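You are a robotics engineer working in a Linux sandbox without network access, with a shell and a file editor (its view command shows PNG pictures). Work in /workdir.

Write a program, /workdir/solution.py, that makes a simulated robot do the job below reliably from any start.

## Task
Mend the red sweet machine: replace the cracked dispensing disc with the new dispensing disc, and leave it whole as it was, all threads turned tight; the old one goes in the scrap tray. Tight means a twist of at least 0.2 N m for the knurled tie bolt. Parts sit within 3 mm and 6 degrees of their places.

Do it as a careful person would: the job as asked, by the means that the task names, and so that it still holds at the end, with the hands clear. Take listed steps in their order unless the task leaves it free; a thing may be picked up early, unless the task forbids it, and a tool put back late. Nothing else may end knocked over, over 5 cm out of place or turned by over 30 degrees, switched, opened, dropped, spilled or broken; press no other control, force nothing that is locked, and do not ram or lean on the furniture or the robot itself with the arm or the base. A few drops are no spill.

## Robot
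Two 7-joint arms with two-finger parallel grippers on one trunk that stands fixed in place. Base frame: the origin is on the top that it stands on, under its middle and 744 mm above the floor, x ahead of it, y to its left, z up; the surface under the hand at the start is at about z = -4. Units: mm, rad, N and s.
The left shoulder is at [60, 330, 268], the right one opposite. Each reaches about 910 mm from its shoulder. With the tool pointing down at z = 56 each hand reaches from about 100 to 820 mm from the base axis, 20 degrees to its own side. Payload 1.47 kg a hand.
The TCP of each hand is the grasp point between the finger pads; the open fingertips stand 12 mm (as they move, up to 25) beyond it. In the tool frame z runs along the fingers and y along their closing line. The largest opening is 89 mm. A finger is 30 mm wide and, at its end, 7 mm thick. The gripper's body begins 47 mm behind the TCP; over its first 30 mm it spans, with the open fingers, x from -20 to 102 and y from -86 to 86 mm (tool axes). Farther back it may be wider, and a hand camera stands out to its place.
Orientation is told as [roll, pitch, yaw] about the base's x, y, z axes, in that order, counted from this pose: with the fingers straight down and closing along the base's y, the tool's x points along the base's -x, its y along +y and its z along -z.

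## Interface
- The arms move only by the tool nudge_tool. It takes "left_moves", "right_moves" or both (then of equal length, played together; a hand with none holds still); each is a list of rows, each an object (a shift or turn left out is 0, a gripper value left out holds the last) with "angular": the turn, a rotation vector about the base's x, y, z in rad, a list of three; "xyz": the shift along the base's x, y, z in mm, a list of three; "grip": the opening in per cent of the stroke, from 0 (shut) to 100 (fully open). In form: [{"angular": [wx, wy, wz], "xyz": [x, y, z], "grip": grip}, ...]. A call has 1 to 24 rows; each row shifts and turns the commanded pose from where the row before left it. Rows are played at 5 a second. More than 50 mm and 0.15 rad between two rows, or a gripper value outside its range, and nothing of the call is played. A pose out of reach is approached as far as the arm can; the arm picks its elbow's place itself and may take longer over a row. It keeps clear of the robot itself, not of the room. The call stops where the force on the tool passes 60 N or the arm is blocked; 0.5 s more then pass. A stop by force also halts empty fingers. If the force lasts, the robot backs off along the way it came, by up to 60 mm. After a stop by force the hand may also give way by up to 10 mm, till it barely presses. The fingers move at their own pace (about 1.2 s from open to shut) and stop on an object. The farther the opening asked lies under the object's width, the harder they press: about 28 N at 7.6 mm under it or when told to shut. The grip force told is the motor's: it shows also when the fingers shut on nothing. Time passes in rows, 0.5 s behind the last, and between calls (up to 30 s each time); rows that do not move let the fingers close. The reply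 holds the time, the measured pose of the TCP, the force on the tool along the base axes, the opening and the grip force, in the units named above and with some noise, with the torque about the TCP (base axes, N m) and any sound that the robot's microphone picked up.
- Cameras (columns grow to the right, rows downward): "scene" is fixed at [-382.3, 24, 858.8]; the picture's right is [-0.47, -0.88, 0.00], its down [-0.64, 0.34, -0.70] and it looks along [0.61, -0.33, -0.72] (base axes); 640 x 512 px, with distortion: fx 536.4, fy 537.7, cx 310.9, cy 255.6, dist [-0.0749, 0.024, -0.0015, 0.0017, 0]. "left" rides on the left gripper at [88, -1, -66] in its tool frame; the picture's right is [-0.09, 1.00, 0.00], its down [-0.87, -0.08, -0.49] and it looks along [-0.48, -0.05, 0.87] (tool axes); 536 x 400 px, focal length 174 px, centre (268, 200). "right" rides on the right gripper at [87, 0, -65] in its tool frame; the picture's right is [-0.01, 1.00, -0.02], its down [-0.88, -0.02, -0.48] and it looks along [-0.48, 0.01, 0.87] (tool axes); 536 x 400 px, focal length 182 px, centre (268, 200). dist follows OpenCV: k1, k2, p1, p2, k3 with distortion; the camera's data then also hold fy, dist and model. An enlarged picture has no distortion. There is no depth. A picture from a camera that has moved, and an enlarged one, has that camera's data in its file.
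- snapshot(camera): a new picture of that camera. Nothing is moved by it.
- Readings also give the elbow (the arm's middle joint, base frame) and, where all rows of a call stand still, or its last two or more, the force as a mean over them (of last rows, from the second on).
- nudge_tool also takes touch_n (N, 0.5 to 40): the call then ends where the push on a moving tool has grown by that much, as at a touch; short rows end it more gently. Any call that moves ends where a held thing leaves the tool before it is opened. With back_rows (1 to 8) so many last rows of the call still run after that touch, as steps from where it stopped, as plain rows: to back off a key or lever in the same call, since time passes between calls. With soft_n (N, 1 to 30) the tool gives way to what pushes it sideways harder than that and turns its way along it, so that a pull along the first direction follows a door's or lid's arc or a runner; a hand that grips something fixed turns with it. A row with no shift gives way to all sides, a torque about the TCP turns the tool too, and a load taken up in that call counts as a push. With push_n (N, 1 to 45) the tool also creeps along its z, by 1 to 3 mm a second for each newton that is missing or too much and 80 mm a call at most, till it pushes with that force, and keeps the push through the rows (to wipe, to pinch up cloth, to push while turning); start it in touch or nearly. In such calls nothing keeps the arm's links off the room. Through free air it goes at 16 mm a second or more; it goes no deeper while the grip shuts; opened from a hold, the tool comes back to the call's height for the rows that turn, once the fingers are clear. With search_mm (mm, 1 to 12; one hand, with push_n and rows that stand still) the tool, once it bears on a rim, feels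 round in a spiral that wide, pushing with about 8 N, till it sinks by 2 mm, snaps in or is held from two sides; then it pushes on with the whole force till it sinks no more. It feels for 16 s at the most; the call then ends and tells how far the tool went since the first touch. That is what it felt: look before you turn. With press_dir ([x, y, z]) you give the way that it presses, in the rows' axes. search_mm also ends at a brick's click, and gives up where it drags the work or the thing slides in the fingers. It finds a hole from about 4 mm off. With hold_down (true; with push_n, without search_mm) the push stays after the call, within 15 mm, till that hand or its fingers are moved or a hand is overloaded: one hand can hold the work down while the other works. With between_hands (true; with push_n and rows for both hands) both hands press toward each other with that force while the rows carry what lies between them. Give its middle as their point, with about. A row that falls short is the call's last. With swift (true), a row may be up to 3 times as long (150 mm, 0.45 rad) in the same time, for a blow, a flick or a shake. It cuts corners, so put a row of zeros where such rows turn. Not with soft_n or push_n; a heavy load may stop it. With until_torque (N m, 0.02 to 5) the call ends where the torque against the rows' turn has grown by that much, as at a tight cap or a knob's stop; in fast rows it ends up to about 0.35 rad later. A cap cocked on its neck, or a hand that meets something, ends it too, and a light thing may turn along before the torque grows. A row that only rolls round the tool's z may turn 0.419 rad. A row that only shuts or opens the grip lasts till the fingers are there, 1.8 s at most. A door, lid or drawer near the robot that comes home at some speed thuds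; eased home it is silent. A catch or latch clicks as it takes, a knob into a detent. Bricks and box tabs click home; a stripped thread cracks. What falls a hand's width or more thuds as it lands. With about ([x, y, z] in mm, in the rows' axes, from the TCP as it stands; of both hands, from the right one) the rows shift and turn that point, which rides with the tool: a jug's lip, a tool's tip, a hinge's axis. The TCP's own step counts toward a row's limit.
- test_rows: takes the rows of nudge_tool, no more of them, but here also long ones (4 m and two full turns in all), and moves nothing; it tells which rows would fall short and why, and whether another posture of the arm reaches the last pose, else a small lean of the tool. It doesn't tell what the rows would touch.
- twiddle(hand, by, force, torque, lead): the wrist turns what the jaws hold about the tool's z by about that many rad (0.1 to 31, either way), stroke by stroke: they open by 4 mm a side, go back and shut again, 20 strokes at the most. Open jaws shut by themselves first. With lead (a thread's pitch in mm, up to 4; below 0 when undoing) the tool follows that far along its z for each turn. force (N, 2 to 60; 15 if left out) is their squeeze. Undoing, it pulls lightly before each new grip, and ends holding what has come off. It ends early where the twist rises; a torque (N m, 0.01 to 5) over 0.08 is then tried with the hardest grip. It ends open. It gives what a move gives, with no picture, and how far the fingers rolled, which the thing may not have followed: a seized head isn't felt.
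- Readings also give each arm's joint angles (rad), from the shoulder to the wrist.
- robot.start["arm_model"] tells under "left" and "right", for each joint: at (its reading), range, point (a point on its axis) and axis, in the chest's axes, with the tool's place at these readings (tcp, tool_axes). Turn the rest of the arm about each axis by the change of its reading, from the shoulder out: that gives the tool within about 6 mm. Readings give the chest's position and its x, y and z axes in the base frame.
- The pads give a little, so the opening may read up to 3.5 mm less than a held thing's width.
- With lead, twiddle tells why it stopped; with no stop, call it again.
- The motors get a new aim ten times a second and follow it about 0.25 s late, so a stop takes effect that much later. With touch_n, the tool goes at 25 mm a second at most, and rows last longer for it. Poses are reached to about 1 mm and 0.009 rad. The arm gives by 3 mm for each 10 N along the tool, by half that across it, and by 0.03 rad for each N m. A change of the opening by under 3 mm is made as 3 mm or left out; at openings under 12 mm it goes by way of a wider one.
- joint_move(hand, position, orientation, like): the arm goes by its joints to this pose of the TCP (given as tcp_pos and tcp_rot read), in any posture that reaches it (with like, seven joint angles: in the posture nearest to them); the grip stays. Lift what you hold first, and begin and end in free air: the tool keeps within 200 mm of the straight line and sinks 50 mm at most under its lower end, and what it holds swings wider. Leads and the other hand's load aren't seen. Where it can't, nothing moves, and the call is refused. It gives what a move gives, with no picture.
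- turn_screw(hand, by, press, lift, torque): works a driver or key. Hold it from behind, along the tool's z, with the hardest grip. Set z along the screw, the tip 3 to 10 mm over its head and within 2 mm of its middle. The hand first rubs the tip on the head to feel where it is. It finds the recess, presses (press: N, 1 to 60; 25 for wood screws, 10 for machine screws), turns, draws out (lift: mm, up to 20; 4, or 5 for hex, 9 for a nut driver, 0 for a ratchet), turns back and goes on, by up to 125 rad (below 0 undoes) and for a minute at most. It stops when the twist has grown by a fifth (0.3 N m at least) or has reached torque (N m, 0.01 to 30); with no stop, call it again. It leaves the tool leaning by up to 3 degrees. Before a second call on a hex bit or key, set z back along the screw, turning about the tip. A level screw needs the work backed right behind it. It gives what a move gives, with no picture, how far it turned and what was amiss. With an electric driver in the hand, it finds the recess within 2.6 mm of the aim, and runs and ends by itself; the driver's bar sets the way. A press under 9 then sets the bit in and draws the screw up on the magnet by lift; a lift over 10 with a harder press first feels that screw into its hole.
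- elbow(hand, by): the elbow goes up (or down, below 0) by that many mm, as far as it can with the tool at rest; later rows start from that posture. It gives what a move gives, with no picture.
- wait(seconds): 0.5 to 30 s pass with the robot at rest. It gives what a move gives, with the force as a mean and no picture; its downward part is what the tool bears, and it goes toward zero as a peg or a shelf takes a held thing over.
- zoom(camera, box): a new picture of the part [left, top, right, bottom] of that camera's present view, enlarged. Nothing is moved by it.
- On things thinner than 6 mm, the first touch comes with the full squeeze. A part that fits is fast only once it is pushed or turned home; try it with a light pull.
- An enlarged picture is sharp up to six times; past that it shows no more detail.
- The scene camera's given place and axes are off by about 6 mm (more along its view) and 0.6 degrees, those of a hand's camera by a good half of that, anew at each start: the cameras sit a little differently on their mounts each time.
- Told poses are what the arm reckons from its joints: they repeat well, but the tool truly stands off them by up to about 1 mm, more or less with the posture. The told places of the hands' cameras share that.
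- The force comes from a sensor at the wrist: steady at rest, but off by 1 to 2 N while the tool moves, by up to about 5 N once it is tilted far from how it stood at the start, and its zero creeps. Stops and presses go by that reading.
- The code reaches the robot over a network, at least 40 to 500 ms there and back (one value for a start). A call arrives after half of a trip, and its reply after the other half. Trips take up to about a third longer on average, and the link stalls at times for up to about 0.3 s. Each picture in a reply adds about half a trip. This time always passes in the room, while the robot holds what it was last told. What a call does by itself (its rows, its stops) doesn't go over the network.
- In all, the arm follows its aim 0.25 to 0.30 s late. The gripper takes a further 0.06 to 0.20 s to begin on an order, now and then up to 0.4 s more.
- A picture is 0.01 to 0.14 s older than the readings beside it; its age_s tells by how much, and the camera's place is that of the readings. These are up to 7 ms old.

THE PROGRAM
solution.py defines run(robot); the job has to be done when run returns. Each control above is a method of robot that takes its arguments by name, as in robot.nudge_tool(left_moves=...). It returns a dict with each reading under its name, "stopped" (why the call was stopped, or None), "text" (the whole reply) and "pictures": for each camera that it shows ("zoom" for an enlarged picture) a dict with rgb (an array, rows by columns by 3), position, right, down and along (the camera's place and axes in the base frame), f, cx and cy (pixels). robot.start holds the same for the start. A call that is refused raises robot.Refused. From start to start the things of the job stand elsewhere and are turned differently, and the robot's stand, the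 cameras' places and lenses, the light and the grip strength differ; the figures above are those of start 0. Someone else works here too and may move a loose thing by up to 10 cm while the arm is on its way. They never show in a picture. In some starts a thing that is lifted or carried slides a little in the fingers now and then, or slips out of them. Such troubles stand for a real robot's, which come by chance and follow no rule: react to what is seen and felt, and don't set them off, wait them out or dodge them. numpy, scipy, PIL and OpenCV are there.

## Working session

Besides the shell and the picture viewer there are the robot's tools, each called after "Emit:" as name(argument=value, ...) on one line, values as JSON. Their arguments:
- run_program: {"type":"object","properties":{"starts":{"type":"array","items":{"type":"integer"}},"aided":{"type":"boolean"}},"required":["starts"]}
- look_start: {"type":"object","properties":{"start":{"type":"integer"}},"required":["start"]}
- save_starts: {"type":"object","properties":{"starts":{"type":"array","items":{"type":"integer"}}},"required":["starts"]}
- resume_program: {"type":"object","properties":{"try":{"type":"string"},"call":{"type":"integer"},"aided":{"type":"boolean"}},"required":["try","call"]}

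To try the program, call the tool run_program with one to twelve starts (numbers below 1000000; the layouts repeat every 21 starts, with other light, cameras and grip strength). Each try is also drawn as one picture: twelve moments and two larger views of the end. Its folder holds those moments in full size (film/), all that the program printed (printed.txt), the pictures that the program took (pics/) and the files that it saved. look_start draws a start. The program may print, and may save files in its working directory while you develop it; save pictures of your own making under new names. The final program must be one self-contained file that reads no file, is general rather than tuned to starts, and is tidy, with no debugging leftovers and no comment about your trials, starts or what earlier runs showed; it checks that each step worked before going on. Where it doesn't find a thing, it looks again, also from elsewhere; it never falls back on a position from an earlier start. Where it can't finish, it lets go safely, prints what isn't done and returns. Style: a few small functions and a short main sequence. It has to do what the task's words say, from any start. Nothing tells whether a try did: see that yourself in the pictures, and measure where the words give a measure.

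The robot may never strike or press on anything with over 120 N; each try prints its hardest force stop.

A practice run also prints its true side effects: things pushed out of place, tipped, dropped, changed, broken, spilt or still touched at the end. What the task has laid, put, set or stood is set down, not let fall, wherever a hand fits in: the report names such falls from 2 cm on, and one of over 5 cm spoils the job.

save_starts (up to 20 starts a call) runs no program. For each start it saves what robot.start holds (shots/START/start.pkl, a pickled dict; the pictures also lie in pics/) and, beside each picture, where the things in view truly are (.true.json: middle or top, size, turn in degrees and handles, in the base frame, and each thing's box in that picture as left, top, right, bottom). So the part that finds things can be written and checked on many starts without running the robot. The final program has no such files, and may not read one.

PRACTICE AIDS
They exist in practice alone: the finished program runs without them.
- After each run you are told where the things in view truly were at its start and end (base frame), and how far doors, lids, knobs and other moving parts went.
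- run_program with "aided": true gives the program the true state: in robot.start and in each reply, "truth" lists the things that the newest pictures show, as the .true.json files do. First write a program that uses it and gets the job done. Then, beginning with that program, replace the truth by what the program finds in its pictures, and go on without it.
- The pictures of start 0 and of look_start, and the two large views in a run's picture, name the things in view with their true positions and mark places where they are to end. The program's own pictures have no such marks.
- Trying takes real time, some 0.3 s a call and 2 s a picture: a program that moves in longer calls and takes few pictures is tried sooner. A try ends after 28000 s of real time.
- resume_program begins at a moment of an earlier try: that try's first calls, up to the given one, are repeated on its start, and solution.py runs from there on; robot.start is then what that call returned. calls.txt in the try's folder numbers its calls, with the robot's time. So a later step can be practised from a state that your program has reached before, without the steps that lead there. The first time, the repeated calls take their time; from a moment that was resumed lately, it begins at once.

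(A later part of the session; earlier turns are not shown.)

```bash
cd /workdir && wc -l src/* && cat src/a_head.py src/b_shapes.py src/c_vision.py
```

```text
   69 src/a_head.py
  182 src/b_shapes.py
  137 src/c_vision.py
  170 src/d_arm.py
  150 src/e_plan.py
  225 src/f_find.py
  309 src/g_work.py
   50 src/h_main.py
 1292 total
"""Mend the red sweet machine: take it apart, swap the dispensing disc, build it up again.

Lengths are in mm and angles in rad. A pose is a 4 x 4 matrix in the base frame.
"""
from contextlib import suppress
from dataclasses import dataclass
from itertools import product

import cv2
import numpy as np
from numpy.linalg import inv, norm
from scipy.optimize import least_squares
from scipy.sparse.csgraph import dijkstra
from scipy.spatial.transform import Rotation

PI = np.pi
UP = np.array([0., 0., 1.])
DOWN = np.diag([-1., 1., -1., 1.])
SIDES = ("left", "right")
TABLE = np.array([650, 420])  # half its length and depth
THREAD = 5.5  # how far the tie bolt screws in; its pitch is 1 mm
TIGHT = .2  # N m
HOLD_DOWN = 9  # the push (N) that keeps the machine from turning with the bolt
rng = np.random.default_rng(0)


class Trouble(Exception):
    """A step did not work."""


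class Refusal(Trouble):
    """A move could not be made."""


def frame(place=(0, 0, 0), turn=(0, 0, 0)):
    pose = np.eye(4)
    pose[:3, :3], pose[:3, 3] = Rotation.from_rotvec(turn).as_matrix(), place
    return pose


def spin(angle):
    return frame(turn=angle * UP)


def lean(angle):
    return frame(turn=(0, angle, 0))


def around(count):
    return np.linspace(0, 2 * PI, count, endpoint=False)


def raised(pose, height):
    return frame(height * UP) @ pose


def moved(points, pose):
    return points @ pose[:3, :3].T.astype(points.dtype) + pose[:3, 3].astype(points.dtype)


def yaw_of(pose):
    return np.arctan2(-pose[0, 1], pose[1, 1])


def apart(a, b):
    """Level distance between two poses."""
    return norm(a[..., :2, 3] - b[..., :2, 3], axis=-1)


# ---------------------------------------------------------------- what the things look like
# An outline is a list of edge points: place, direction of the edge, side from which it shows.

def ring(radius, z, facing=0, at=(0, 0)):
    """A level circle that shows from above (facing 0), from outside (1) or from inside (-1)."""
    angles = around(int(10 + radius * .8))
    out = np.stack([np.cos(angles), np.sin(angles), 0 * angles], 1)
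    return np.stack([radius * out + (*at, z), np.cross(UP, out), facing * out + (not facing) * UP], 1)


def rings(*circles):
    return np.vstack([ring(*circle) for circle in circles])


def lines(corners, gap, facing=UP):
    """Straight edges from corner to corner."""
    edges = []
    for a, b in zip(np.array(corners[:-1], float), corners[1:]):
        count = max(2, round(norm(b - a) / gap))
        edges += [(a + (b - a) * (k + .5) / count, (b - a) / norm(b - a), facing) for k in range(count)]
    return np.array(edges)


def oblong(x, y, z, gap):
    return lines([(x, y, z), (-x, y, z), (-x, -y, z), (x, -y, z), (x, y, z)], gap)


def placed(outline, pose):
    edges = outline @ pose[:3, :3].T
    edges[:, 0] += pose[:3, 3]
    return edges


def holes(radius, z, out, angles):
    return np.vstack([placed(ring(radius, z, at=(0, -out)), spin(angle)) for angle in angles])


def block(middle, half, radius=0, turn=(0, 0, 0)):
    """A solid to keep clear of: a box whose upright edges are rounded outward by `radius`."""
    return frame(middle, turn), np.float32(half), radius


def drum(radius, foot, top):
    return block((0, 0, (foot + top) / 2), (0, 0, (top - foot) / 2), radius)


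def pinches(out, top, floor, angles, tilts):
    """Poses of the fingertips on a rim or stud `out` from a part's axis, reaching down to `floor`."""
    return np.array([spin(angle) @ frame((0, -out, top)) @ spin(flip) @ lean(tilt) @ DOWN
                     @ frame(UP * (top - floor - 14 * abs(np.sin(tilt))) / abs(np.cos(tilt)))
                     for angle, flip, tilt in product(angles, (0, PI) if out else (0,), tilts)])


def bites(radius, z):
    """Poses of the fingertips on both faces of a flat rim, slanting in from its underside."""
    return frame((6 - radius, 0, z)) @ lean(-.7 - PI / 2) @ DOWN @ frame(8 * UP) @ np.array([spin(PI / 2), spin(-PI / 2)])


@dataclass(eq=False)
class Thing:
    """Something in the room. Its measures are those of middling size, and `size` scales them."""
    name: str
    outline: np.ndarray
    blocks: list
    repeat: float = 0  # the turn after which it looks the same again; 0 for a round thing
    pose: np.ndarray = None
    size: float = 1
    least: float = .2  # the agreement from which it counts as seen
    loose: float = .8  # how closely it keeps to its outline
    rest: tuple = (0, 0)  # its height and lean when it lies on the table
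    tumble: float = 0  # how far it may lean from that after a fall, on either face
    askew: bool = False  # it has come to lie so, or is hard to get at

    def lying(self, place, yaw):
        return frame(place + self.rest[0] * self.size * UP) @ spin(yaw) @ lean(self.rest[1])

    def edges(self, pose=None):
        return placed(self.outline * self.size, self.pose if pose is None else pose)

    def distance(self, points):
        """How far points are from it; below 0 inside."""
        gaps = []
        for middle, half, radius in self.blocks:
            x, y, z = np.moveaxis(abs(moved(moved(points, inv(self.pose)) / self.size, inv(middle))) - half, -1, 0)
            side = np.hypot(np.maximum(x, 0), np.maximum(y, 0)) + np.minimum(np.maximum(x, y), 0) - radius
            gaps.append(np.hypot(np.maximum(side, 0), np.maximum(z, 0)) + np.minimum(np.maximum(side, z), 0))
        return np.min(gaps, 0) * self.size


@dataclass(eq=False)
class Part(Thing):
    """A part of the machine."""
    tumble: float = .9
    seat: float = 0  # its height over the table when it is fitted
    rise: float = 0  # how far it has to rise to come free
    holds: list = ()  # (width, fingertip poses): first the usual hold, then those for when it lies askew
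    underside: list = ()  # its outline from below, where that is unlike the one from above
    yaw: float = 0  # how it was turned in the machine
    lost: bool = False
    upturned: bool = False
    hold: int = 0  # which of the holds is in use
    held: np.ndarray = None  # its pose in the tool frame while it is carried

    @property
    def width(self):
        return self.holds[self.hold][0] * self.size

    @property
    def opening(self):
        return max(32 if self.askew else 24, self.width + 13)

    @property
    def lift(self):
        return max(115, self.rise * self.size + 22)

    @property
    def grasps(self):
        """The tool's poses in the part's frame."""
        poses = self.holds[self.hold][1].copy()
        poses[:, :3, 3] *= self.size
        return poses @ frame(-fingertip(self.width) * UP)

    def backed(self, poses, distance):
        """Tool poses drawn back from it: upward, or along the fingers where it lies askew."""
        return poses @ frame(-distance * UP) if self.askew else raised(poses, distance)

    def balls(self, pose):
        """Small balls over its surface."""
        points = [moved(placed(ring(radius, z)[::5], middle)[:, 0] * self.size, pose)
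                  for middle, half, radius in self.blocks for z in np.linspace(-1, 1, 2 + int(half[2] / 20)) * half[2]]
        return np.pad(np.vstack(points), ((0, 0), (0, 1)), constant_values=3)


def machine_parts():
    """The bolt, lid, globe, collar, brush plate and the two discs."""
    tilts = (0, -.3, .3, -.55, .55, .75, -.75)
    sides = [lines([(0, y * sign, low), (0, y * sign, high)], 4, (-1, 0, 0))
             for y, low, high in ((3, -123, -2), (14.5, 1, 15)) for sign in (1, -1)]
    brush = frame((0, -29.9, 0))
    disc = dict(outline=np.vstack([rings((40.5, 11.7), (12.8, 28.4), (8.1, 28.4)), holes(10.1, 11.7, 27, around(3))]),
                blocks=[drum(41, 0, 12), drum(13, 12, 29)], repeat=2 * PI / 3, seat=83.2, rise=31,
                holds=[(24.5, pinches(0, 31, 15, around(12), tilts[:6])), (11.7, bites(40.5, 6))])
    return (
        Part("tie bolt", np.vstack([rings((14.3, 16), (14.3, 16, 1), (14.3, 0, 1), (3, -103.5, 1), (2.2, -122.6, 1)), *sides]),
             [drum(15, 0, 16), drum(3, -123, 0)], 2 * PI, seat=222.3 + THREAD, rise=118, rest=(14.5, 1.476), tumble=1.6,
             holds=[(29.2, pinches(0, 8, -6.9, [0], some)) for some in ([-.87], (-1.3, -1.85, -2.3))]),
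        Part("lid", rings((56.75, 10.8), (13.7, 38.5), (5.2, 38.5)), [drum(57, 0, 22), drum(14, 22, 39)], seat=183.8, rise=8,
             holds=[(26, pinches(0, 41, 27.5, around(12), some)) for some in (tilts[:3], tilts[3:5])]),
        Part("globe", rings((51, 83), (54, 83), (54, 71, 1), (51, 71, -1), (61.5, 54), (61.5, 29, 1), (51, 12, 1), (51, 0, -1)),
             [drum(62, 0, 83)], least=.13, seat=107.8, rise=15, tumble=1.6,
             holds=[(3.8, pinches(51.6, 84, 73.5, around(12), tilts[:3])), (3.8, pinches(51.6, 84, 72, [0], tilts[3:]))]),
        Part("collar", rings((58.85, 33.3), (56.25, 33.3), (43, 24.3), (58.85, 0, 1)), [drum(59, 0, 34)], seat=83.3, rise=40,
             underside=[placed(rings((58.85, 0), (52, 0), (43, -22)), lean(PI))], tumble=1.6,
             holds=[(17, pinches(49.5, 33, 19, (-2.3, -1.9, -1.5, 1.5, 1.9, 2.3), tilts[:3])),
                    (17, pinches(49.5, 33, 15, [0], tilts[3:])), (8, lean(PI) @ pinches(55, 0, -18, [0], (-1, -.75, .75, 1)))]),
        Part("brush plate", np.vstack([rings((45.8, 4), (14, 4)), holes(10.5, 4, 28.85, (-1.92, 1.92)),
                                       placed(oblong(12.4, 8.8, 25.6, 4), brush)]), [drum(46, 0, 26)], 2 * PI, seat=96.8, rise=15,
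             holds=[(17, pinches(29.9, 26, 16, [0], tilts[:5])),
                    (24.8, brush @ pinches(0, 26, 14, (-PI / 2, PI / 2), tilts)), (4, bites(45.8, 2))]),
        Part("cracked disc", **disc), Part("new disc", **disc))


def furnishings():
    """The table, wall, leaflet, scrap tray, bolt stand, machine body and the robot's own fixed parts."""
    board = [(-215, -99, 0), (215, -99, 0), (215, 54, 272), (-215, 54, 272), (-215, -99, 0)]
    rulings = [lines([(-200, y, z), (200, y, z)], 50, (0, -.87, .5)) for y, z in ((-52, 87), (-4, 165))]
    flank = lines([(33, -33, 62), (33, -33, 0), (33, 33, 0), (33, 33, 62)], 20, (1, 0, 0))
    neighbours = [lines([(x, -380, 0), (x, 380, 0)], 50) for x in (-710, 710)]
    return (
        Thing("table", np.vstack([oblong(*TABLE, 0, 35), *neighbours]), [block((0, 0, -500), (3e3, 3e3, 500))], PI, least=.15),
        Thing("wall", None, [block((0, 895, 0), (3e3, 500, 3e3))] + [block((x, 0, 0), (500, 420, 300)) for x in (-1300, 1300)]),
        Thing("leaflet", np.vstack([lines(board, 30), *rulings]),
              [block((0, -18, 134), (228, 18, 170), turn=(-.51, 0, 0)), block((0, 45, 70), (228, 70, 80))], 2 * PI),
        Thing("scrap tray", oblong(75, 65, 30, 12), [block((0, 0, 16), (70, 60, 16), 10)], PI, least=.26, loose=6),
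        Thing("bolt stand", np.vstack([oblong(33, 33, 62, 8)] + [placed(flank, spin(angle)) for angle in around(4)]),
              [drum(55, 0, 75)], PI / 2),
        Thing("machine", rings((56.75, 194.6), (14.3, 238.3)), [drum(93, 0, 70), drum(78, 0, 84), drum(51, 84, 106)]),
        Thing("robot", None, [drum(54, 0, 100), block((-15, 0, 115), (45, 18, 42), 18),
                              block((-135, 0, 610), (0, 0, 520), 26, (0, -.264, 0))]
              + [block((60, y, 0), (80, 70, 8)) for y in (-330, 330)], pose=np.eye(4)))


# ---------------------------------------------------------------- seeing

class View:
    """A hand camera's picture, with its edges sorted by direction."""
    BINS = 16

    def __init__(self, picture):
        self.rgb, self.f, self.centre = picture["rgb"], picture["f"], (picture["cx"], picture["cy"])
        axes = np.transpose([picture[key] for key in ("right", "down", "along")])
        self.pose = frame(picture["position"], Rotation.from_matrix(axes).as_rotvec())
        self.tone = cv2.GaussianBlur(np.sqrt(self.rgb + np.float32(4)), (0, 0), .9)
        dx, dy = (cv2.Sobel(self.tone, -1, *order) for order in ((1, 0), (0, 1)))
        slope = np.sqrt((dx * dx + dy * dy).sum(2))
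        self.grain = max(.25, np.median(slope[slope > .01]))
        crest = cv2.Canny(*(np.int16(d * 100 / self.grain) for d in (dx, dy)), 100, 200, L2gradient=True) > 0
        self.strength = crest * slope / (slope + 2 * self.grain)
        self.heading = np.arctan2(2 * (dx * dy).sum(2), (dx * dx - dy * dy).sum(2)) / 2 + PI / 2
        self.clear = np.pad(np.ones(np.subtract(slope.shape, 4), bool), 2)

    def hide(self, centres, radii):
        """Mask what these balls cover."""
        rows, columns = np.indices(self.clear.shape)
        rays = np.dstack([columns - self.centre[0], rows - self.centre[1], np.full(rows.shape, self.f)])
        centres = moved(centres, inv(self.pose))
        reach = rays / norm(rays, axis=2, keepdims=True) @ centres.T
        self.clear &= (reach < np.sqrt((centres ** 2).sum(1) - radii ** 2)).all(2)
        self.strength *= self.clear

    def erase(self, edges):
        """Take no notice of what shows along these edges."""
        pixels, ways, seen = self.trace(edges)
        dashes = np.stack([pixels - 4 * ways, pixels + 4 * ways], 1)[seen].astype(np.int32)
        cv2.polylines(self.strength, dashes, False, 0, 1 + int(4 * self.f / norm(edges[0, 0] - self.pose[:3, 3])))

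    def project(self, points):
        local = moved(points, inv(self.pose))
        return local[..., :2] * (self.f / np.maximum(local[..., 2:], 1e-3)) + np.float32(self.centre)

    def trace(self, edges):
        """Pixels and picture directions of edge points, and which of them can be seen."""
        points, ways, facing = np.moveaxis(edges, -2, 0)
        pixels = self.project(points)
        ways = self.project(points + ways) - pixels
        pixels = np.clip(pixels, 0, np.float32(self.clear.shape[::-1]) - 1)
        seen = self.clear[pixels[..., 1].astype(int), pixels[..., 0].astype(int)]
        return pixels, ways, seen & (np.einsum("...i,...i", np.float32(self.pose[:3, 3]) - points, facing) >= 0)

    def evidence(self, slack):
        """For each direction and pixel: is there such an edge within `slack` pixels, more than by chance?"""
        size = 2 * round(slack) + 1
        maps = []
        for k in range(self.BINS):
            edges = self.strength * (np.cos(2 * (self.heading - k * PI / self.BINS)) > .88)
            near = cv2.GaussianBlur(cv2.dilate(edges, np.ones((size, size))), (0, 0), .4 + slack / 2)
            maps.append(near - .8 * cv2.blur(near, (5 * size + 10,) * 2))
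        return np.array(maps)


def agreement(views, outline, guesses, slack):
    """How well the outline lies on the pictures' edges, for each guess (place, turn, size)."""
    maps = [v.evidence(slack * v.f / np.median(norm(guesses[:, :3] - v.pose[:3, 3], axis=1))) for v in views]
    scores = []
    for some in np.array_split(np.float32(guesses), 1 + len(guesses) * len(outline) // 50000):
        turns = np.float32(Rotation.from_rotvec(-some[:, 3:6]).as_matrix()) * some[:, 6, None, None]
        edges = (np.float32(outline).reshape(-1, 3) @ turns).reshape(len(some), -1, 3, 3)
        edges[:, :, 0] += some[:, None, :3]
        total = count = 0
        for view, evidence in zip(views, maps):
            pixels, ways, seen = view.trace(edges)
            bins = np.rint(np.arctan2(ways[..., 1], ways[..., 0]) * (View.BINS / PI)).astype(int) % View.BINS
            pixels = np.rint(pixels).astype(int)
            total += (evidence[bins, pixels[..., 1], pixels[..., 0]] * seen).mean(1)
            count += seen.mean(1)
        scores.append(total / np.maximum(count, min(.6 * len(views), 2.7)))
    return np.concatenate(scores)


def search(views, outline, middle, reach, slack, fine, allowed=None):
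    """The pose and size of an outline, within a reach (shift, turn, size) of lying level at `middle`, and the agreement."""
    unit = np.r_[1, 1, 1, [1 / norm(outline[:, 0], axis=1).max()] * 4]
    low, high = np.r_[middle, 0, 0, 0, 1] + np.outer((-1, 1), reach)
    count = 2 * np.prod(np.maximum(1, reach / (slack * unit)))
    guesses = rng.uniform(low, high, (int(np.clip(count, 1000, 400000)), 7))
    if allowed:
        guesses = guesses[allowed(guesses)]
    guesses = guesses[np.argsort(-agreement(views, outline[::max(1, len(outline) // 30)], guesses, slack))]
    for keep, slack in zip((150, 80, 40, 20, 10, 5), np.geomspace(slack, fine, 6)):
        steps = rng.normal(size=(keep, int(np.clip(count / 20, 1800, 9000)) // keep, 7)) * unit * slack * .7
        steps[:, 0] = 0
        guesses = np.clip(guesses[:keep, None] + steps, low, high)
        scores = agreement(views, outline, guesses.reshape(-1, 7), slack).reshape(keep, -1)
        guesses = guesses[np.arange(keep), scores.argmax(1)][np.argsort(-scores.max(1))]
    return frame(guesses[0, :3], guesses[0, 3:6]), guesses[0, 6], scores.max()


def nearest_edges(view, edges, slack):
    """Look across each edge point for the picture's edge: its pixel, its normal and a weight."""
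    pixels, ways, seen = view.trace(edges)
    ways /= norm(ways, axis=1, keepdims=True) + 1e-9
    across = ways[:, ::-1] * (1, -1)
    steps = np.arange(-slack - 1, slack + 1.01, .25)
    spots = np.float32([pixels[:, None] + k * ways[:, None] + steps[:, None] * across[:, None] for k in range(-3, 4)])
    profile = np.mean([cv2.remap(view.tone, s, None, cv2.INTER_LINEAR, None, cv2.BORDER_REPLICATE) for s in spots], 0)
    slope, steps = norm(profile[:, 8:] - profile[:, :-8], axis=2) * 4 / view.grain, steps[4:-4]
    crests = np.pad(slope[:, 1:-1] * (slope[:, 1:-1] >= np.maximum(slope[:, 2:], slope[:, :-2])), ((0, 0), (1, 1)))
    best = (np.sqrt(crests) * np.exp(-(steps / slack) ** 2)).argmax(1)
    return pixels + steps[best, None] * across, across, seen * np.clip(crests[np.arange(len(best)), best] - .7, 0, 1)


def refine(model, spread, slacks, shown=None):
    """Fit small corrections x, of about the given spread, so that model(x) = [(view, edges)] meets the pictures.

    `shown` is a like list that tells where to look for the edges at first.
    """
    x = np.zeros(len(spread))
    for slack in slacks:
        hits = [nearest_edges(view, edges, slack) for view, edges in shown or model(x * spread)]

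        def misses(x):
            return np.concatenate([x] + [weight * ((view.project(edges[:, 0]) - pixels) * across).sum(1)
                                         for (view, edges), (pixels, across, weight) in zip(model(x * spread), hits)])
        x, shown = least_squares(misses, x, loss="cauchy", f_scale=5 if shown else max(.5, slack / 5), max_nfev=20).x, None
    return x * spread


def locate(views, edges, reach, slack=2, fine=.8, allowed=None):
    """The move, within a reach (shift, turn), that brings edges to where pictures show them, and the agreement there."""
    middle = (edges[:, 0].min(0) + edges[:, 0].max(0)) / 2
    edges = placed(edges, frame(-middle))
    best, _, score = search(views, edges, middle, (*reach, 0), slack, fine, allowed)

    def pose(x):
        return frame(x[:3]) @ best @ frame(turn=x[3:])
    x = refine(lambda x: [(view, placed(edges, pose(x))) for view in views], np.divide(reach, 5), (4, 3, 2))
    return pose(x) @ frame(-middle), score
```

```bash
cd /workdir && cat src/d_arm.py src/e_plan.py
```

```text
# ---------------------------------------------------------------- the arms

def fingertip(opening):
    """How far the fingertips stand beyond the TCP."""
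    return np.sqrt(54.7 ** 2 - (opening / 2 - 9) ** 2) - 29.5


def hand_balls(opening):
    """Balls (x, y, z, radius) that fill the fingers, the gripper and its camera, in the tool frame."""
    y, tip = opening / 2, fingertip(opening)
    half = [(x, y + 5, tip - back, 9) for x in (-8, 8) for back in (8, 22, 38)]
    half += [(0, y + 18, tip - 58, 20), (0, y * .8 + 27, -62, 24), (0, 20, -80, 42), (0, 20, -115, 42)]
    pairs = [(x, y * sign, z, radius) for x, y, z, radius in half for sign in (1, -1)]
    return np.array(pairs + [(0, 0, -150, 46), (55, 0, -110, 25), (92, 0, -82, 34)])


FINGERS, IN_SIGHT, HAND = 12, 18, 23  # how many of these are fingers, show in the hand's camera, and are there in all
ELBOW, WRIST = 14, 24  # among the arm's balls
ORDINARY = (-PI, -PI, -2, .45, -PI, -1, -PI), (PI, PI, 2, 4, PI, PI, PI)  # postures that the robot takes as asked
FOLDED = np.array([[0, 0, 0, PI, 0, 0, 0]])
# Balls that fill the folded right arm: joints before the ball, its place from the shoulder, its radius.
ARM_BALLS = np.array([
    (0, 0, 0, -255, 66), (0, -75, 0, -235, 32), (0, 0, 0, -200, 52), (0, 0, 0, -150, 52), (0, 0, 0, -100, 52),
    (1, 0, 5, -50, 54), (1, 0, 0, 0, 58), (2, 0, 70, 0, 60), (2, 0, 70, 55, 52), (2, 0, 66, 112, 56),
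    (2, 0, 0, 115, 54), (2, 0, 0, 160, 50), (3, 0, 0, 205, 50), (3, 25, 5, 255, 52), (3, 52, 12, 293, 56),
    (4, 52, -68, 293, 54), (4, 90, -70, 250, 46), (4, 127, -62, 203, 50), (4, 130, 0, 195, 48), (4, 130, 0, 145, 46),
    (5, 130, 0, 90, 46), (5, 130, -25, 45, 44), (5, 130, -45, 0, 42), (5, 130, -45, -50, 48),
    (6, 130, 18, -50, 48), (6, 206, 0, -30, 50), (6, 206, 0, -85, 46), (6, 206, 0, -130, 46)])


class Linkage:
    """The geometry of one arm."""

    def __init__(self, side, start):
        self.side, self.model = side, {key: np.array(value) for key, value in start["arm_model"][side].items()}
        self.chest = frame(start["chest position"])
        self.chest[:3, :3] = np.transpose(start["chest axes"])
        self.flange = frame(self.model["tcp"], Rotation.from_matrix(self.model["tool_axes"].T).as_rotvec())
        self.shoulder = self.chest @ frame(self.model["point"][1])
        self.low, self.high = np.clip(self.model["range"].T, *ORDINARY)
        self.links = ARM_BALLS[:, 0].astype(int)
        mirror = (1, 1 if side == "right" else -1, 1)
        balls = np.c_[ARM_BALLS[:, 1:4] * mirror + self.shoulder[:3, 3], np.ones(len(ARM_BALLS))]
        self.riders = inv(self.frames(FOLDED)[0, self.links]) @ balls[..., None]

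    def frames(self, postures):
        """The motion of the base and of each link, and last the tool's pose."""
        chain = [np.tile(self.chest, (len(postures), 1, 1))]
        for point, axis, angles in zip(self.model["point"], self.model["axis"], (postures - self.model["at"]).T):
            joint = np.tile(np.eye(4), (len(postures), 1, 1))
            joint[:, :3, :3] = Rotation.from_rotvec(angles[:, None] * axis).as_matrix()
            joint[:, :3, 3] = point - joint[:, :3, :3] @ point
            chain.append(chain[-1] @ joint)
        return np.stack(chain + [chain[-1] @ self.flange], 1)

    def steer(self, postures, poses, rounds):
        """The postures nearest to the given ones that bring the tool to the poses, and whether they do."""
        points = np.c_[self.model["point"], np.ones(7)][..., None]
        for _ in range(rounds):
            chain = self.frames(postures)
            tools, axes = chain[:, 8], (chain[:, :7, :3, :3] @ self.model["axis"][..., None])[..., 0]
            levers = tools[:, None, :3, 3] - (chain[:, :7, :3] @ points)[..., 0]
            turns = Rotation.from_matrix(poses[..., :3, :3] @ tools[:, :3, :3].swapaxes(1, 2)).as_rotvec()
            error = np.c_[(poses[..., :3, 3] - tools[:, :3, 3]) / 300, turns]
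            effect = np.concatenate([np.cross(axes, levers) / 300, axes], 2)
            step = effect @ np.linalg.solve(effect.swapaxes(1, 2) @ effect + 1e-4 * np.eye(6), error[..., None])
            postures = postures + step[..., 0] / np.maximum(1, norm(step, axis=1))
        return postures, norm(error, axis=1) < .01

    def balls(self, postures, hand):
        """Places and radii of the balls that fill the arm and the hand."""
        chain = self.frames(postures)
        arm = (chain[:, self.links, :3] @ self.riders)[..., 0]
        held = hand[:, :3] @ chain[:, 8, :3, :3].swapaxes(1, 2) + chain[:, 8, None, :3, 3]
        return np.float32(np.hstack([arm, held])), np.float32(np.r_[ARM_BALLS[:, 4], hand[:, 3]])


class Arm(Linkage):
    """One arm's controls and readings."""

    def __init__(self, side, robot):
        super().__init__(side, robot.start)
        self.robot, self.reply, self.load, self.camera_fix = robot, robot.start, None, None
        self.missed = []  # postures that it has lately failed to get into
        self.lens = View(robot.start["pictures"][side])
        self.lens.pose = inv(self.tool) @ self.lens.pose

    def read(self, name):
        return np.array(self.reply[f"{self.side}_{name}"])

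    @property
    def tool(self):
        return frame(self.read("tcp_pos"), Rotation.from_euler("xyz", self.read("tcp_rot")).as_rotvec()) @ DOWN

    @property
    def posture(self):
        return self.read("joint angles")

    @property
    def opening(self):
        return float(self.read("grip_width"))

    @property
    def holding(self):
        return self.load is not None and self.opening > self.load.width * .4

    @property
    def hand(self):
        balls = hand_balls(self.opening)
        return balls if self.load is None else np.vstack([balls, self.load.balls(self.load.held)])

    def call(self, control, **arguments):
        """Run a control. True if it ended at a touch or a twist that was asked for."""
        try:
            self.reply = getattr(self.robot, control)(**arguments)
        except self.robot.Refused as refusal:
            raise Refusal(f"a move was refused: {refusal}")
        stop = self.reply["stopped"] or ""
        if self.load and ("left the tool" in stop or not self.holding):
            raise Trouble(f"the {self.load.name} slipped out of the fingers")
        if stop and "asked" not in stop:
            raise Trouble(stop)
        return bool(stop)

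    def nudge(self, shift, turn=(0, 0, 0), pace=40, swing=.14, opening=None, **stops):
        """Shift and turn the tool in even rows of at most `pace` and `swing`."""
        count = int(max(norm(shift) / pace, norm(turn) / swing)) + 1
        row = {"xyz": np.divide(shift, count).tolist(), "angular": np.divide(turn, count).tolist()}
        if opening:
            row["grip"] = opening / .89
        return any(self.call("nudge_tool", **{f"{self.side}_moves": [row] * min(24, left)}, **stops)
                   for left in range(count, 0, -24))

    def glide(self, pose, **options):
        turn = Rotation.from_matrix(pose[:3, :3] @ self.tool[:3, :3].T).as_rotvec()
        return self.nudge(pose[:3, 3] - self.tool[:3, 3], turn, **options)

    def grip(self, opening):
        self.load = None
        self.call("nudge_tool", **{f"{self.side}_moves": [{"grip": opening / .89}]})

    def jump(self, posture):
        """Move by the joints. True if the arm then has this posture."""
        pose = self.frames(posture[None])[0, 8] @ DOWN
        try:
            self.call("joint_move", hand=self.side, position=pose[:3, 3].tolist(), like=posture.tolist(),
                      orientation=Rotation.from_matrix(pose[:3, :3]).as_euler("xyz").tolist())
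        except Refusal:
            return False
        return np.ptp(self.balls(np.array([posture, self.posture]), self.hand)[0], axis=0).max() < 35

    def look(self, edges=None, margin=0):
        """A picture from this hand, enlarged around the given edges, with the hand's own shape masked."""
        if edges is None:
            view = View(self.robot.snapshot(camera=self.side)["pictures"][self.side])
        else:
            whole = np.array(self.lens.rgb.shape[1::-1])
            points = np.vstack([edges[:, 0] + margin * way for way in np.r_[np.eye(3), -np.eye(3)]])
            pixels = self.lens.project(moved(points, inv(self.tool)))
            half = whole * np.clip(np.max((np.ptp(pixels, axis=0) + 16) / whole), 1 / 6, 1) / 2
            middle = np.clip((pixels.min(0) + pixels.max(0)) / 2, half, whole - half)
            box = np.r_[middle - half, middle + half].astype(int).tolist()
            view = View(self.robot.zoom(camera=self.side, box=box)["pictures"]["zoom"])
        if self.camera_fix is not None:
            view.pose = view.pose @ self.camera_fix
        fingers = hand_balls(self.opening)[:IN_SIGHT]
        view.hide(moved(fingers[:, :3], self.tool), fingers[:, 3])
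        return view


# ---------------------------------------------------------------- getting about

class Room:
    """The things that are known, and ways for the working arm between them."""

    def __init__(self, robot):
        self.arm, self.idle = (Arm(side, robot) for side in SIDES)
        self.parts, fixed = machine_parts(), furnishings()
        self.bolt, self.lid, self.globe, self.collar, self.plate, self.old, self.new = self.parts
        self.table, self.wall, self.leaflet, self.tray, self.stand, self.machine, _ = fixed
        self.things, self.views = [*fixed, *self.parts], []

    def home(self, part):
        return raised(self.machine.pose, part.seat * part.size) @ spin(part.yaw)

    def fitted(self, part):
        return apart(part.pose, self.machine.pose) < 30

    def pile(self, pose):
        """The table and what stands on it at this place."""
        loose = self.machine, self.tray, *self.parts
        return [self.table] + [thing for thing in loose if thing.pose is not None and apart(thing.pose, pose) < 50]

    def edge_gap(self, places):
        """How far places are inside the table's edges."""
        return (TABLE - abs(moved(places, inv(self.table.pose))[:, :2])).min(1)

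    def distance(self, points, but=()):
        return np.min([thing.distance(points) for thing in self.things
                       if thing.pose is not None and thing is not self.arm.load and thing not in but], 0)

    def clearance(self, postures, hand, touched=()):
        """The working arm's gaps to things and to its limits in each posture. Fingers and load may meet the things in `touched`."""
        centres, radii = self.arm.balls(postures, hand)
        links = np.r_[self.arm.links, np.full(len(hand), 8)]
        tips = (links == 8) & ~np.isin(np.arange(len(links)) - len(ARM_BALLS), range(FINGERS, HAND))
        rest = (links > 1) & ~tips
        others, other_radii = self.idle.balls(self.idle.posture[None], self.idle.hand)
        own = separations(centres, radii, centres[:, :len(ARM_BALLS)], radii[:len(ARM_BALLS)])
        gaps = [self.distance(centres[:, rest]) - radii[rest], self.distance(centres[:, tips], touched) - radii[tips],
                separations(centres, radii, others, other_radii).min(2) - 35,
                centres[:, ELBOW, 2:] - (centres[:, WRIST, 2:] + self.arm.shoulder[2, 3]) / 2,
                own[:, links[:, None] - self.arm.links > 2],
                (np.minimum(postures - self.arm.low, self.arm.high - postures) - .12) * 200]
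        return np.hstack(gaps)

    def entries(self, paths, hand, touched=(), tries=6):
        """For each path of tool poses, the best posture from which the arm can follow it, and its cost (inf if none)."""
        arm, every = self.arm, np.repeat(paths, tries, 0)
        bearing = np.arctan2(*(every[:, 0, 1::-1, 3] - arm.shoulder[1::-1, 3]).T)
        seeds = rng.normal((0, 0, 0, 2, 0, 1.3, 0), (.7, .5, .7, .4, .7, .5, 1.5), (len(every), 7))
        seeds[:, 0] += bearing * arm.model["axis"][0, 2]
        seeds[::tries] = arm.posture
        first, reached = arm.steer(seeds, every[:, 0], 14)
        first = (first + PI) % (2 * PI) - PI
        misses = sum(norm((first - posture)[:, :4], axis=1) < 1 for posture in arm.missed)
        postures, gaps = first.copy(), np.where(reached & (misses < 2), 30., -1)
        for poses in every.swapaxes(0, 1):
            live = gaps > 0
            if live.any():
                postures[live], reached = arm.steer(postures[live], poses[live], 3)
                gaps[live] = np.minimum(gaps[live], self.clearance(postures[live], hand, touched).min(1)) * reached
        costs = norm(first - arm.posture, axis=1) * .3 + abs(first[:, [2, 4]]).sum(1) * .3 + (30 - gaps) / 8 + 10 * misses
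        costs = np.where(gaps > 0, costs, np.inf).reshape(-1, tries)
        return first.reshape(-1, tries, 7)[np.arange(len(paths)), costs.argmin(1)], costs.min(1)

    def route(self, goal, stride):
        """Postures, at most `stride` apart, that lead the working arm clear of everything to the goal."""
        arm, hand = self.arm, self.arm.hand
        ends = np.array([arm.posture, goal])
        for count, spread, needed in ((2, .3, 15), (150, .3, 15), (300, .5, 12), (300, .4, 6), (600, .8, 6), (600, .6, 1)):
            nodes = self.waypoints(ends, count, spread)
            nodes = np.vstack([ends, nodes[self.clearance(nodes, hand).min(1) > needed]])
            lengths = norm((nodes[:, None] - nodes) * (1, 1.5, 1, 1, .7, .7, .3), axis=2) + .5
            lengths[lengths > stride], sound = np.inf, set()
            for _ in range(300):
                before, way = dijkstra(lengths, indices=1, return_predecessors=True)[1], [0]
                while before[way[-1]] >= 0:
                    way.append(before[way[-1]])
                legs = set(zip(way, way[1:]))
                for a, b in legs - sound:
                    if self.passable(nodes[a], nodes[b], hand, needed):
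                        sound.add((a, b))
                    else:
                        lengths[a, b] = lengths[b, a] = np.inf
                if legs <= sound:
                    break
            if legs and legs <= sound:
                return nodes[way[1:]]
        raise Refusal("no clear way was found for the arm")

    def waypoints(self, ends, count, spread):
        """Random postures around the way between two, in which a load keeps about the lean that it has at either end."""
        postures = np.linspace(*ends, count) + rng.normal(0, spread, (count, 7))
        poses, level = self.arm.frames(postures)[:, 8], np.repeat(self.arm.frames(ends)[:, 8], count // 2, 0)
        for pose, like in zip(poses, level):
            pose[:3, :3] = (spin(yaw_of(pose) - yaw_of(like)) @ like)[:3, :3]
        return self.arm.steer(postures, poses, 2)[0] if self.arm.load and spread < .6 else postures

    def passable(self, start, end, hand, needed):
        """Is a joint move clear, but for leaving tight ends, and does the tool stay near the straight line?"""
        postures = np.linspace(start, end, 3 + int(norm(end - start) / .06))
        places, gaps = self.arm.frames(postures)[:, 8, :3, 3], self.clearance(postures, hand)
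        ramp = np.arange(len(gaps))[:, None] / 2 - 3
        first, last = (np.maximum(gap.min(), np.minimum(gap, 3)) for gap in gaps[[0, -1]])
        return (norm(places - np.linspace(*places[[0, -1]], len(places)), axis=1).max() < 150
                and places[:, 2].min() > places[[0, -1], 2].min() - 35
                and np.all(gaps > np.minimum(first + ramp, last + ramp[::-1]).clip(None, needed)))

    def travel(self, goal):
        """Go to a posture. Where the robot refuses a leg or takes another posture, go on in shorter legs."""
        with suppress(Refusal):
            for stride in 9, 2.5, 2, 2, 1.7:
                if all(map(self.arm.jump, self.route(goal, stride))):
                    return
        self.arm.missed.append(goal)
        raise Refusal("the arm does not get into the posture that it needs")

    def visit(self, paths, hand=None, touched=(), extra=0):
        """Go to the start of the handiest of these paths. Gives its number, or None if none can be reached."""
        postures, costs = self.entries(np.array(paths), self.arm.hand if hand is None else hand, touched, 12)
        while np.isfinite(costs).any():
            best = np.argmin(costs + extra)
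            try:
                self.travel(postures[best])
                return best
            except Refusal:
                costs[norm((postures - postures[best])[:, :4], axis=1) < 1] = np.inf

    def stow(self):
        """Bring the working arm up and away from the work."""
        poses = np.array([self.arm.shoulder @ spin(angle) @ frame((out, 0, up)) @ DOWN
                          for angle, out, up in product(around(18), (240, 330), (130, 230))])
        work = [self.machine.pose, self.tray.pose, self.idle.shoulder, self.new.pose]
        nearness = np.min([apart(poses, pose) for pose in work if pose is not None], 0)
        self.visit(poses[:, None], extra=-(np.minimum(nearness, 450) + np.minimum(apart(poses, work[0]), 550)) / 60)

    def swap(self):
        self.arm, self.idle = self.idle, self.arm

    def change_arms(self):
        self.stow()
        self.swap()


def separations(centres, radii, others, other_radii):
    squares = (centres ** 2).sum(2)[..., None] + (others ** 2).sum(2)[:, None] - 2 * centres @ others.swapaxes(1, 2)
    return np.sqrt(abs(squares)) - radii[:, None] - other_radii
```

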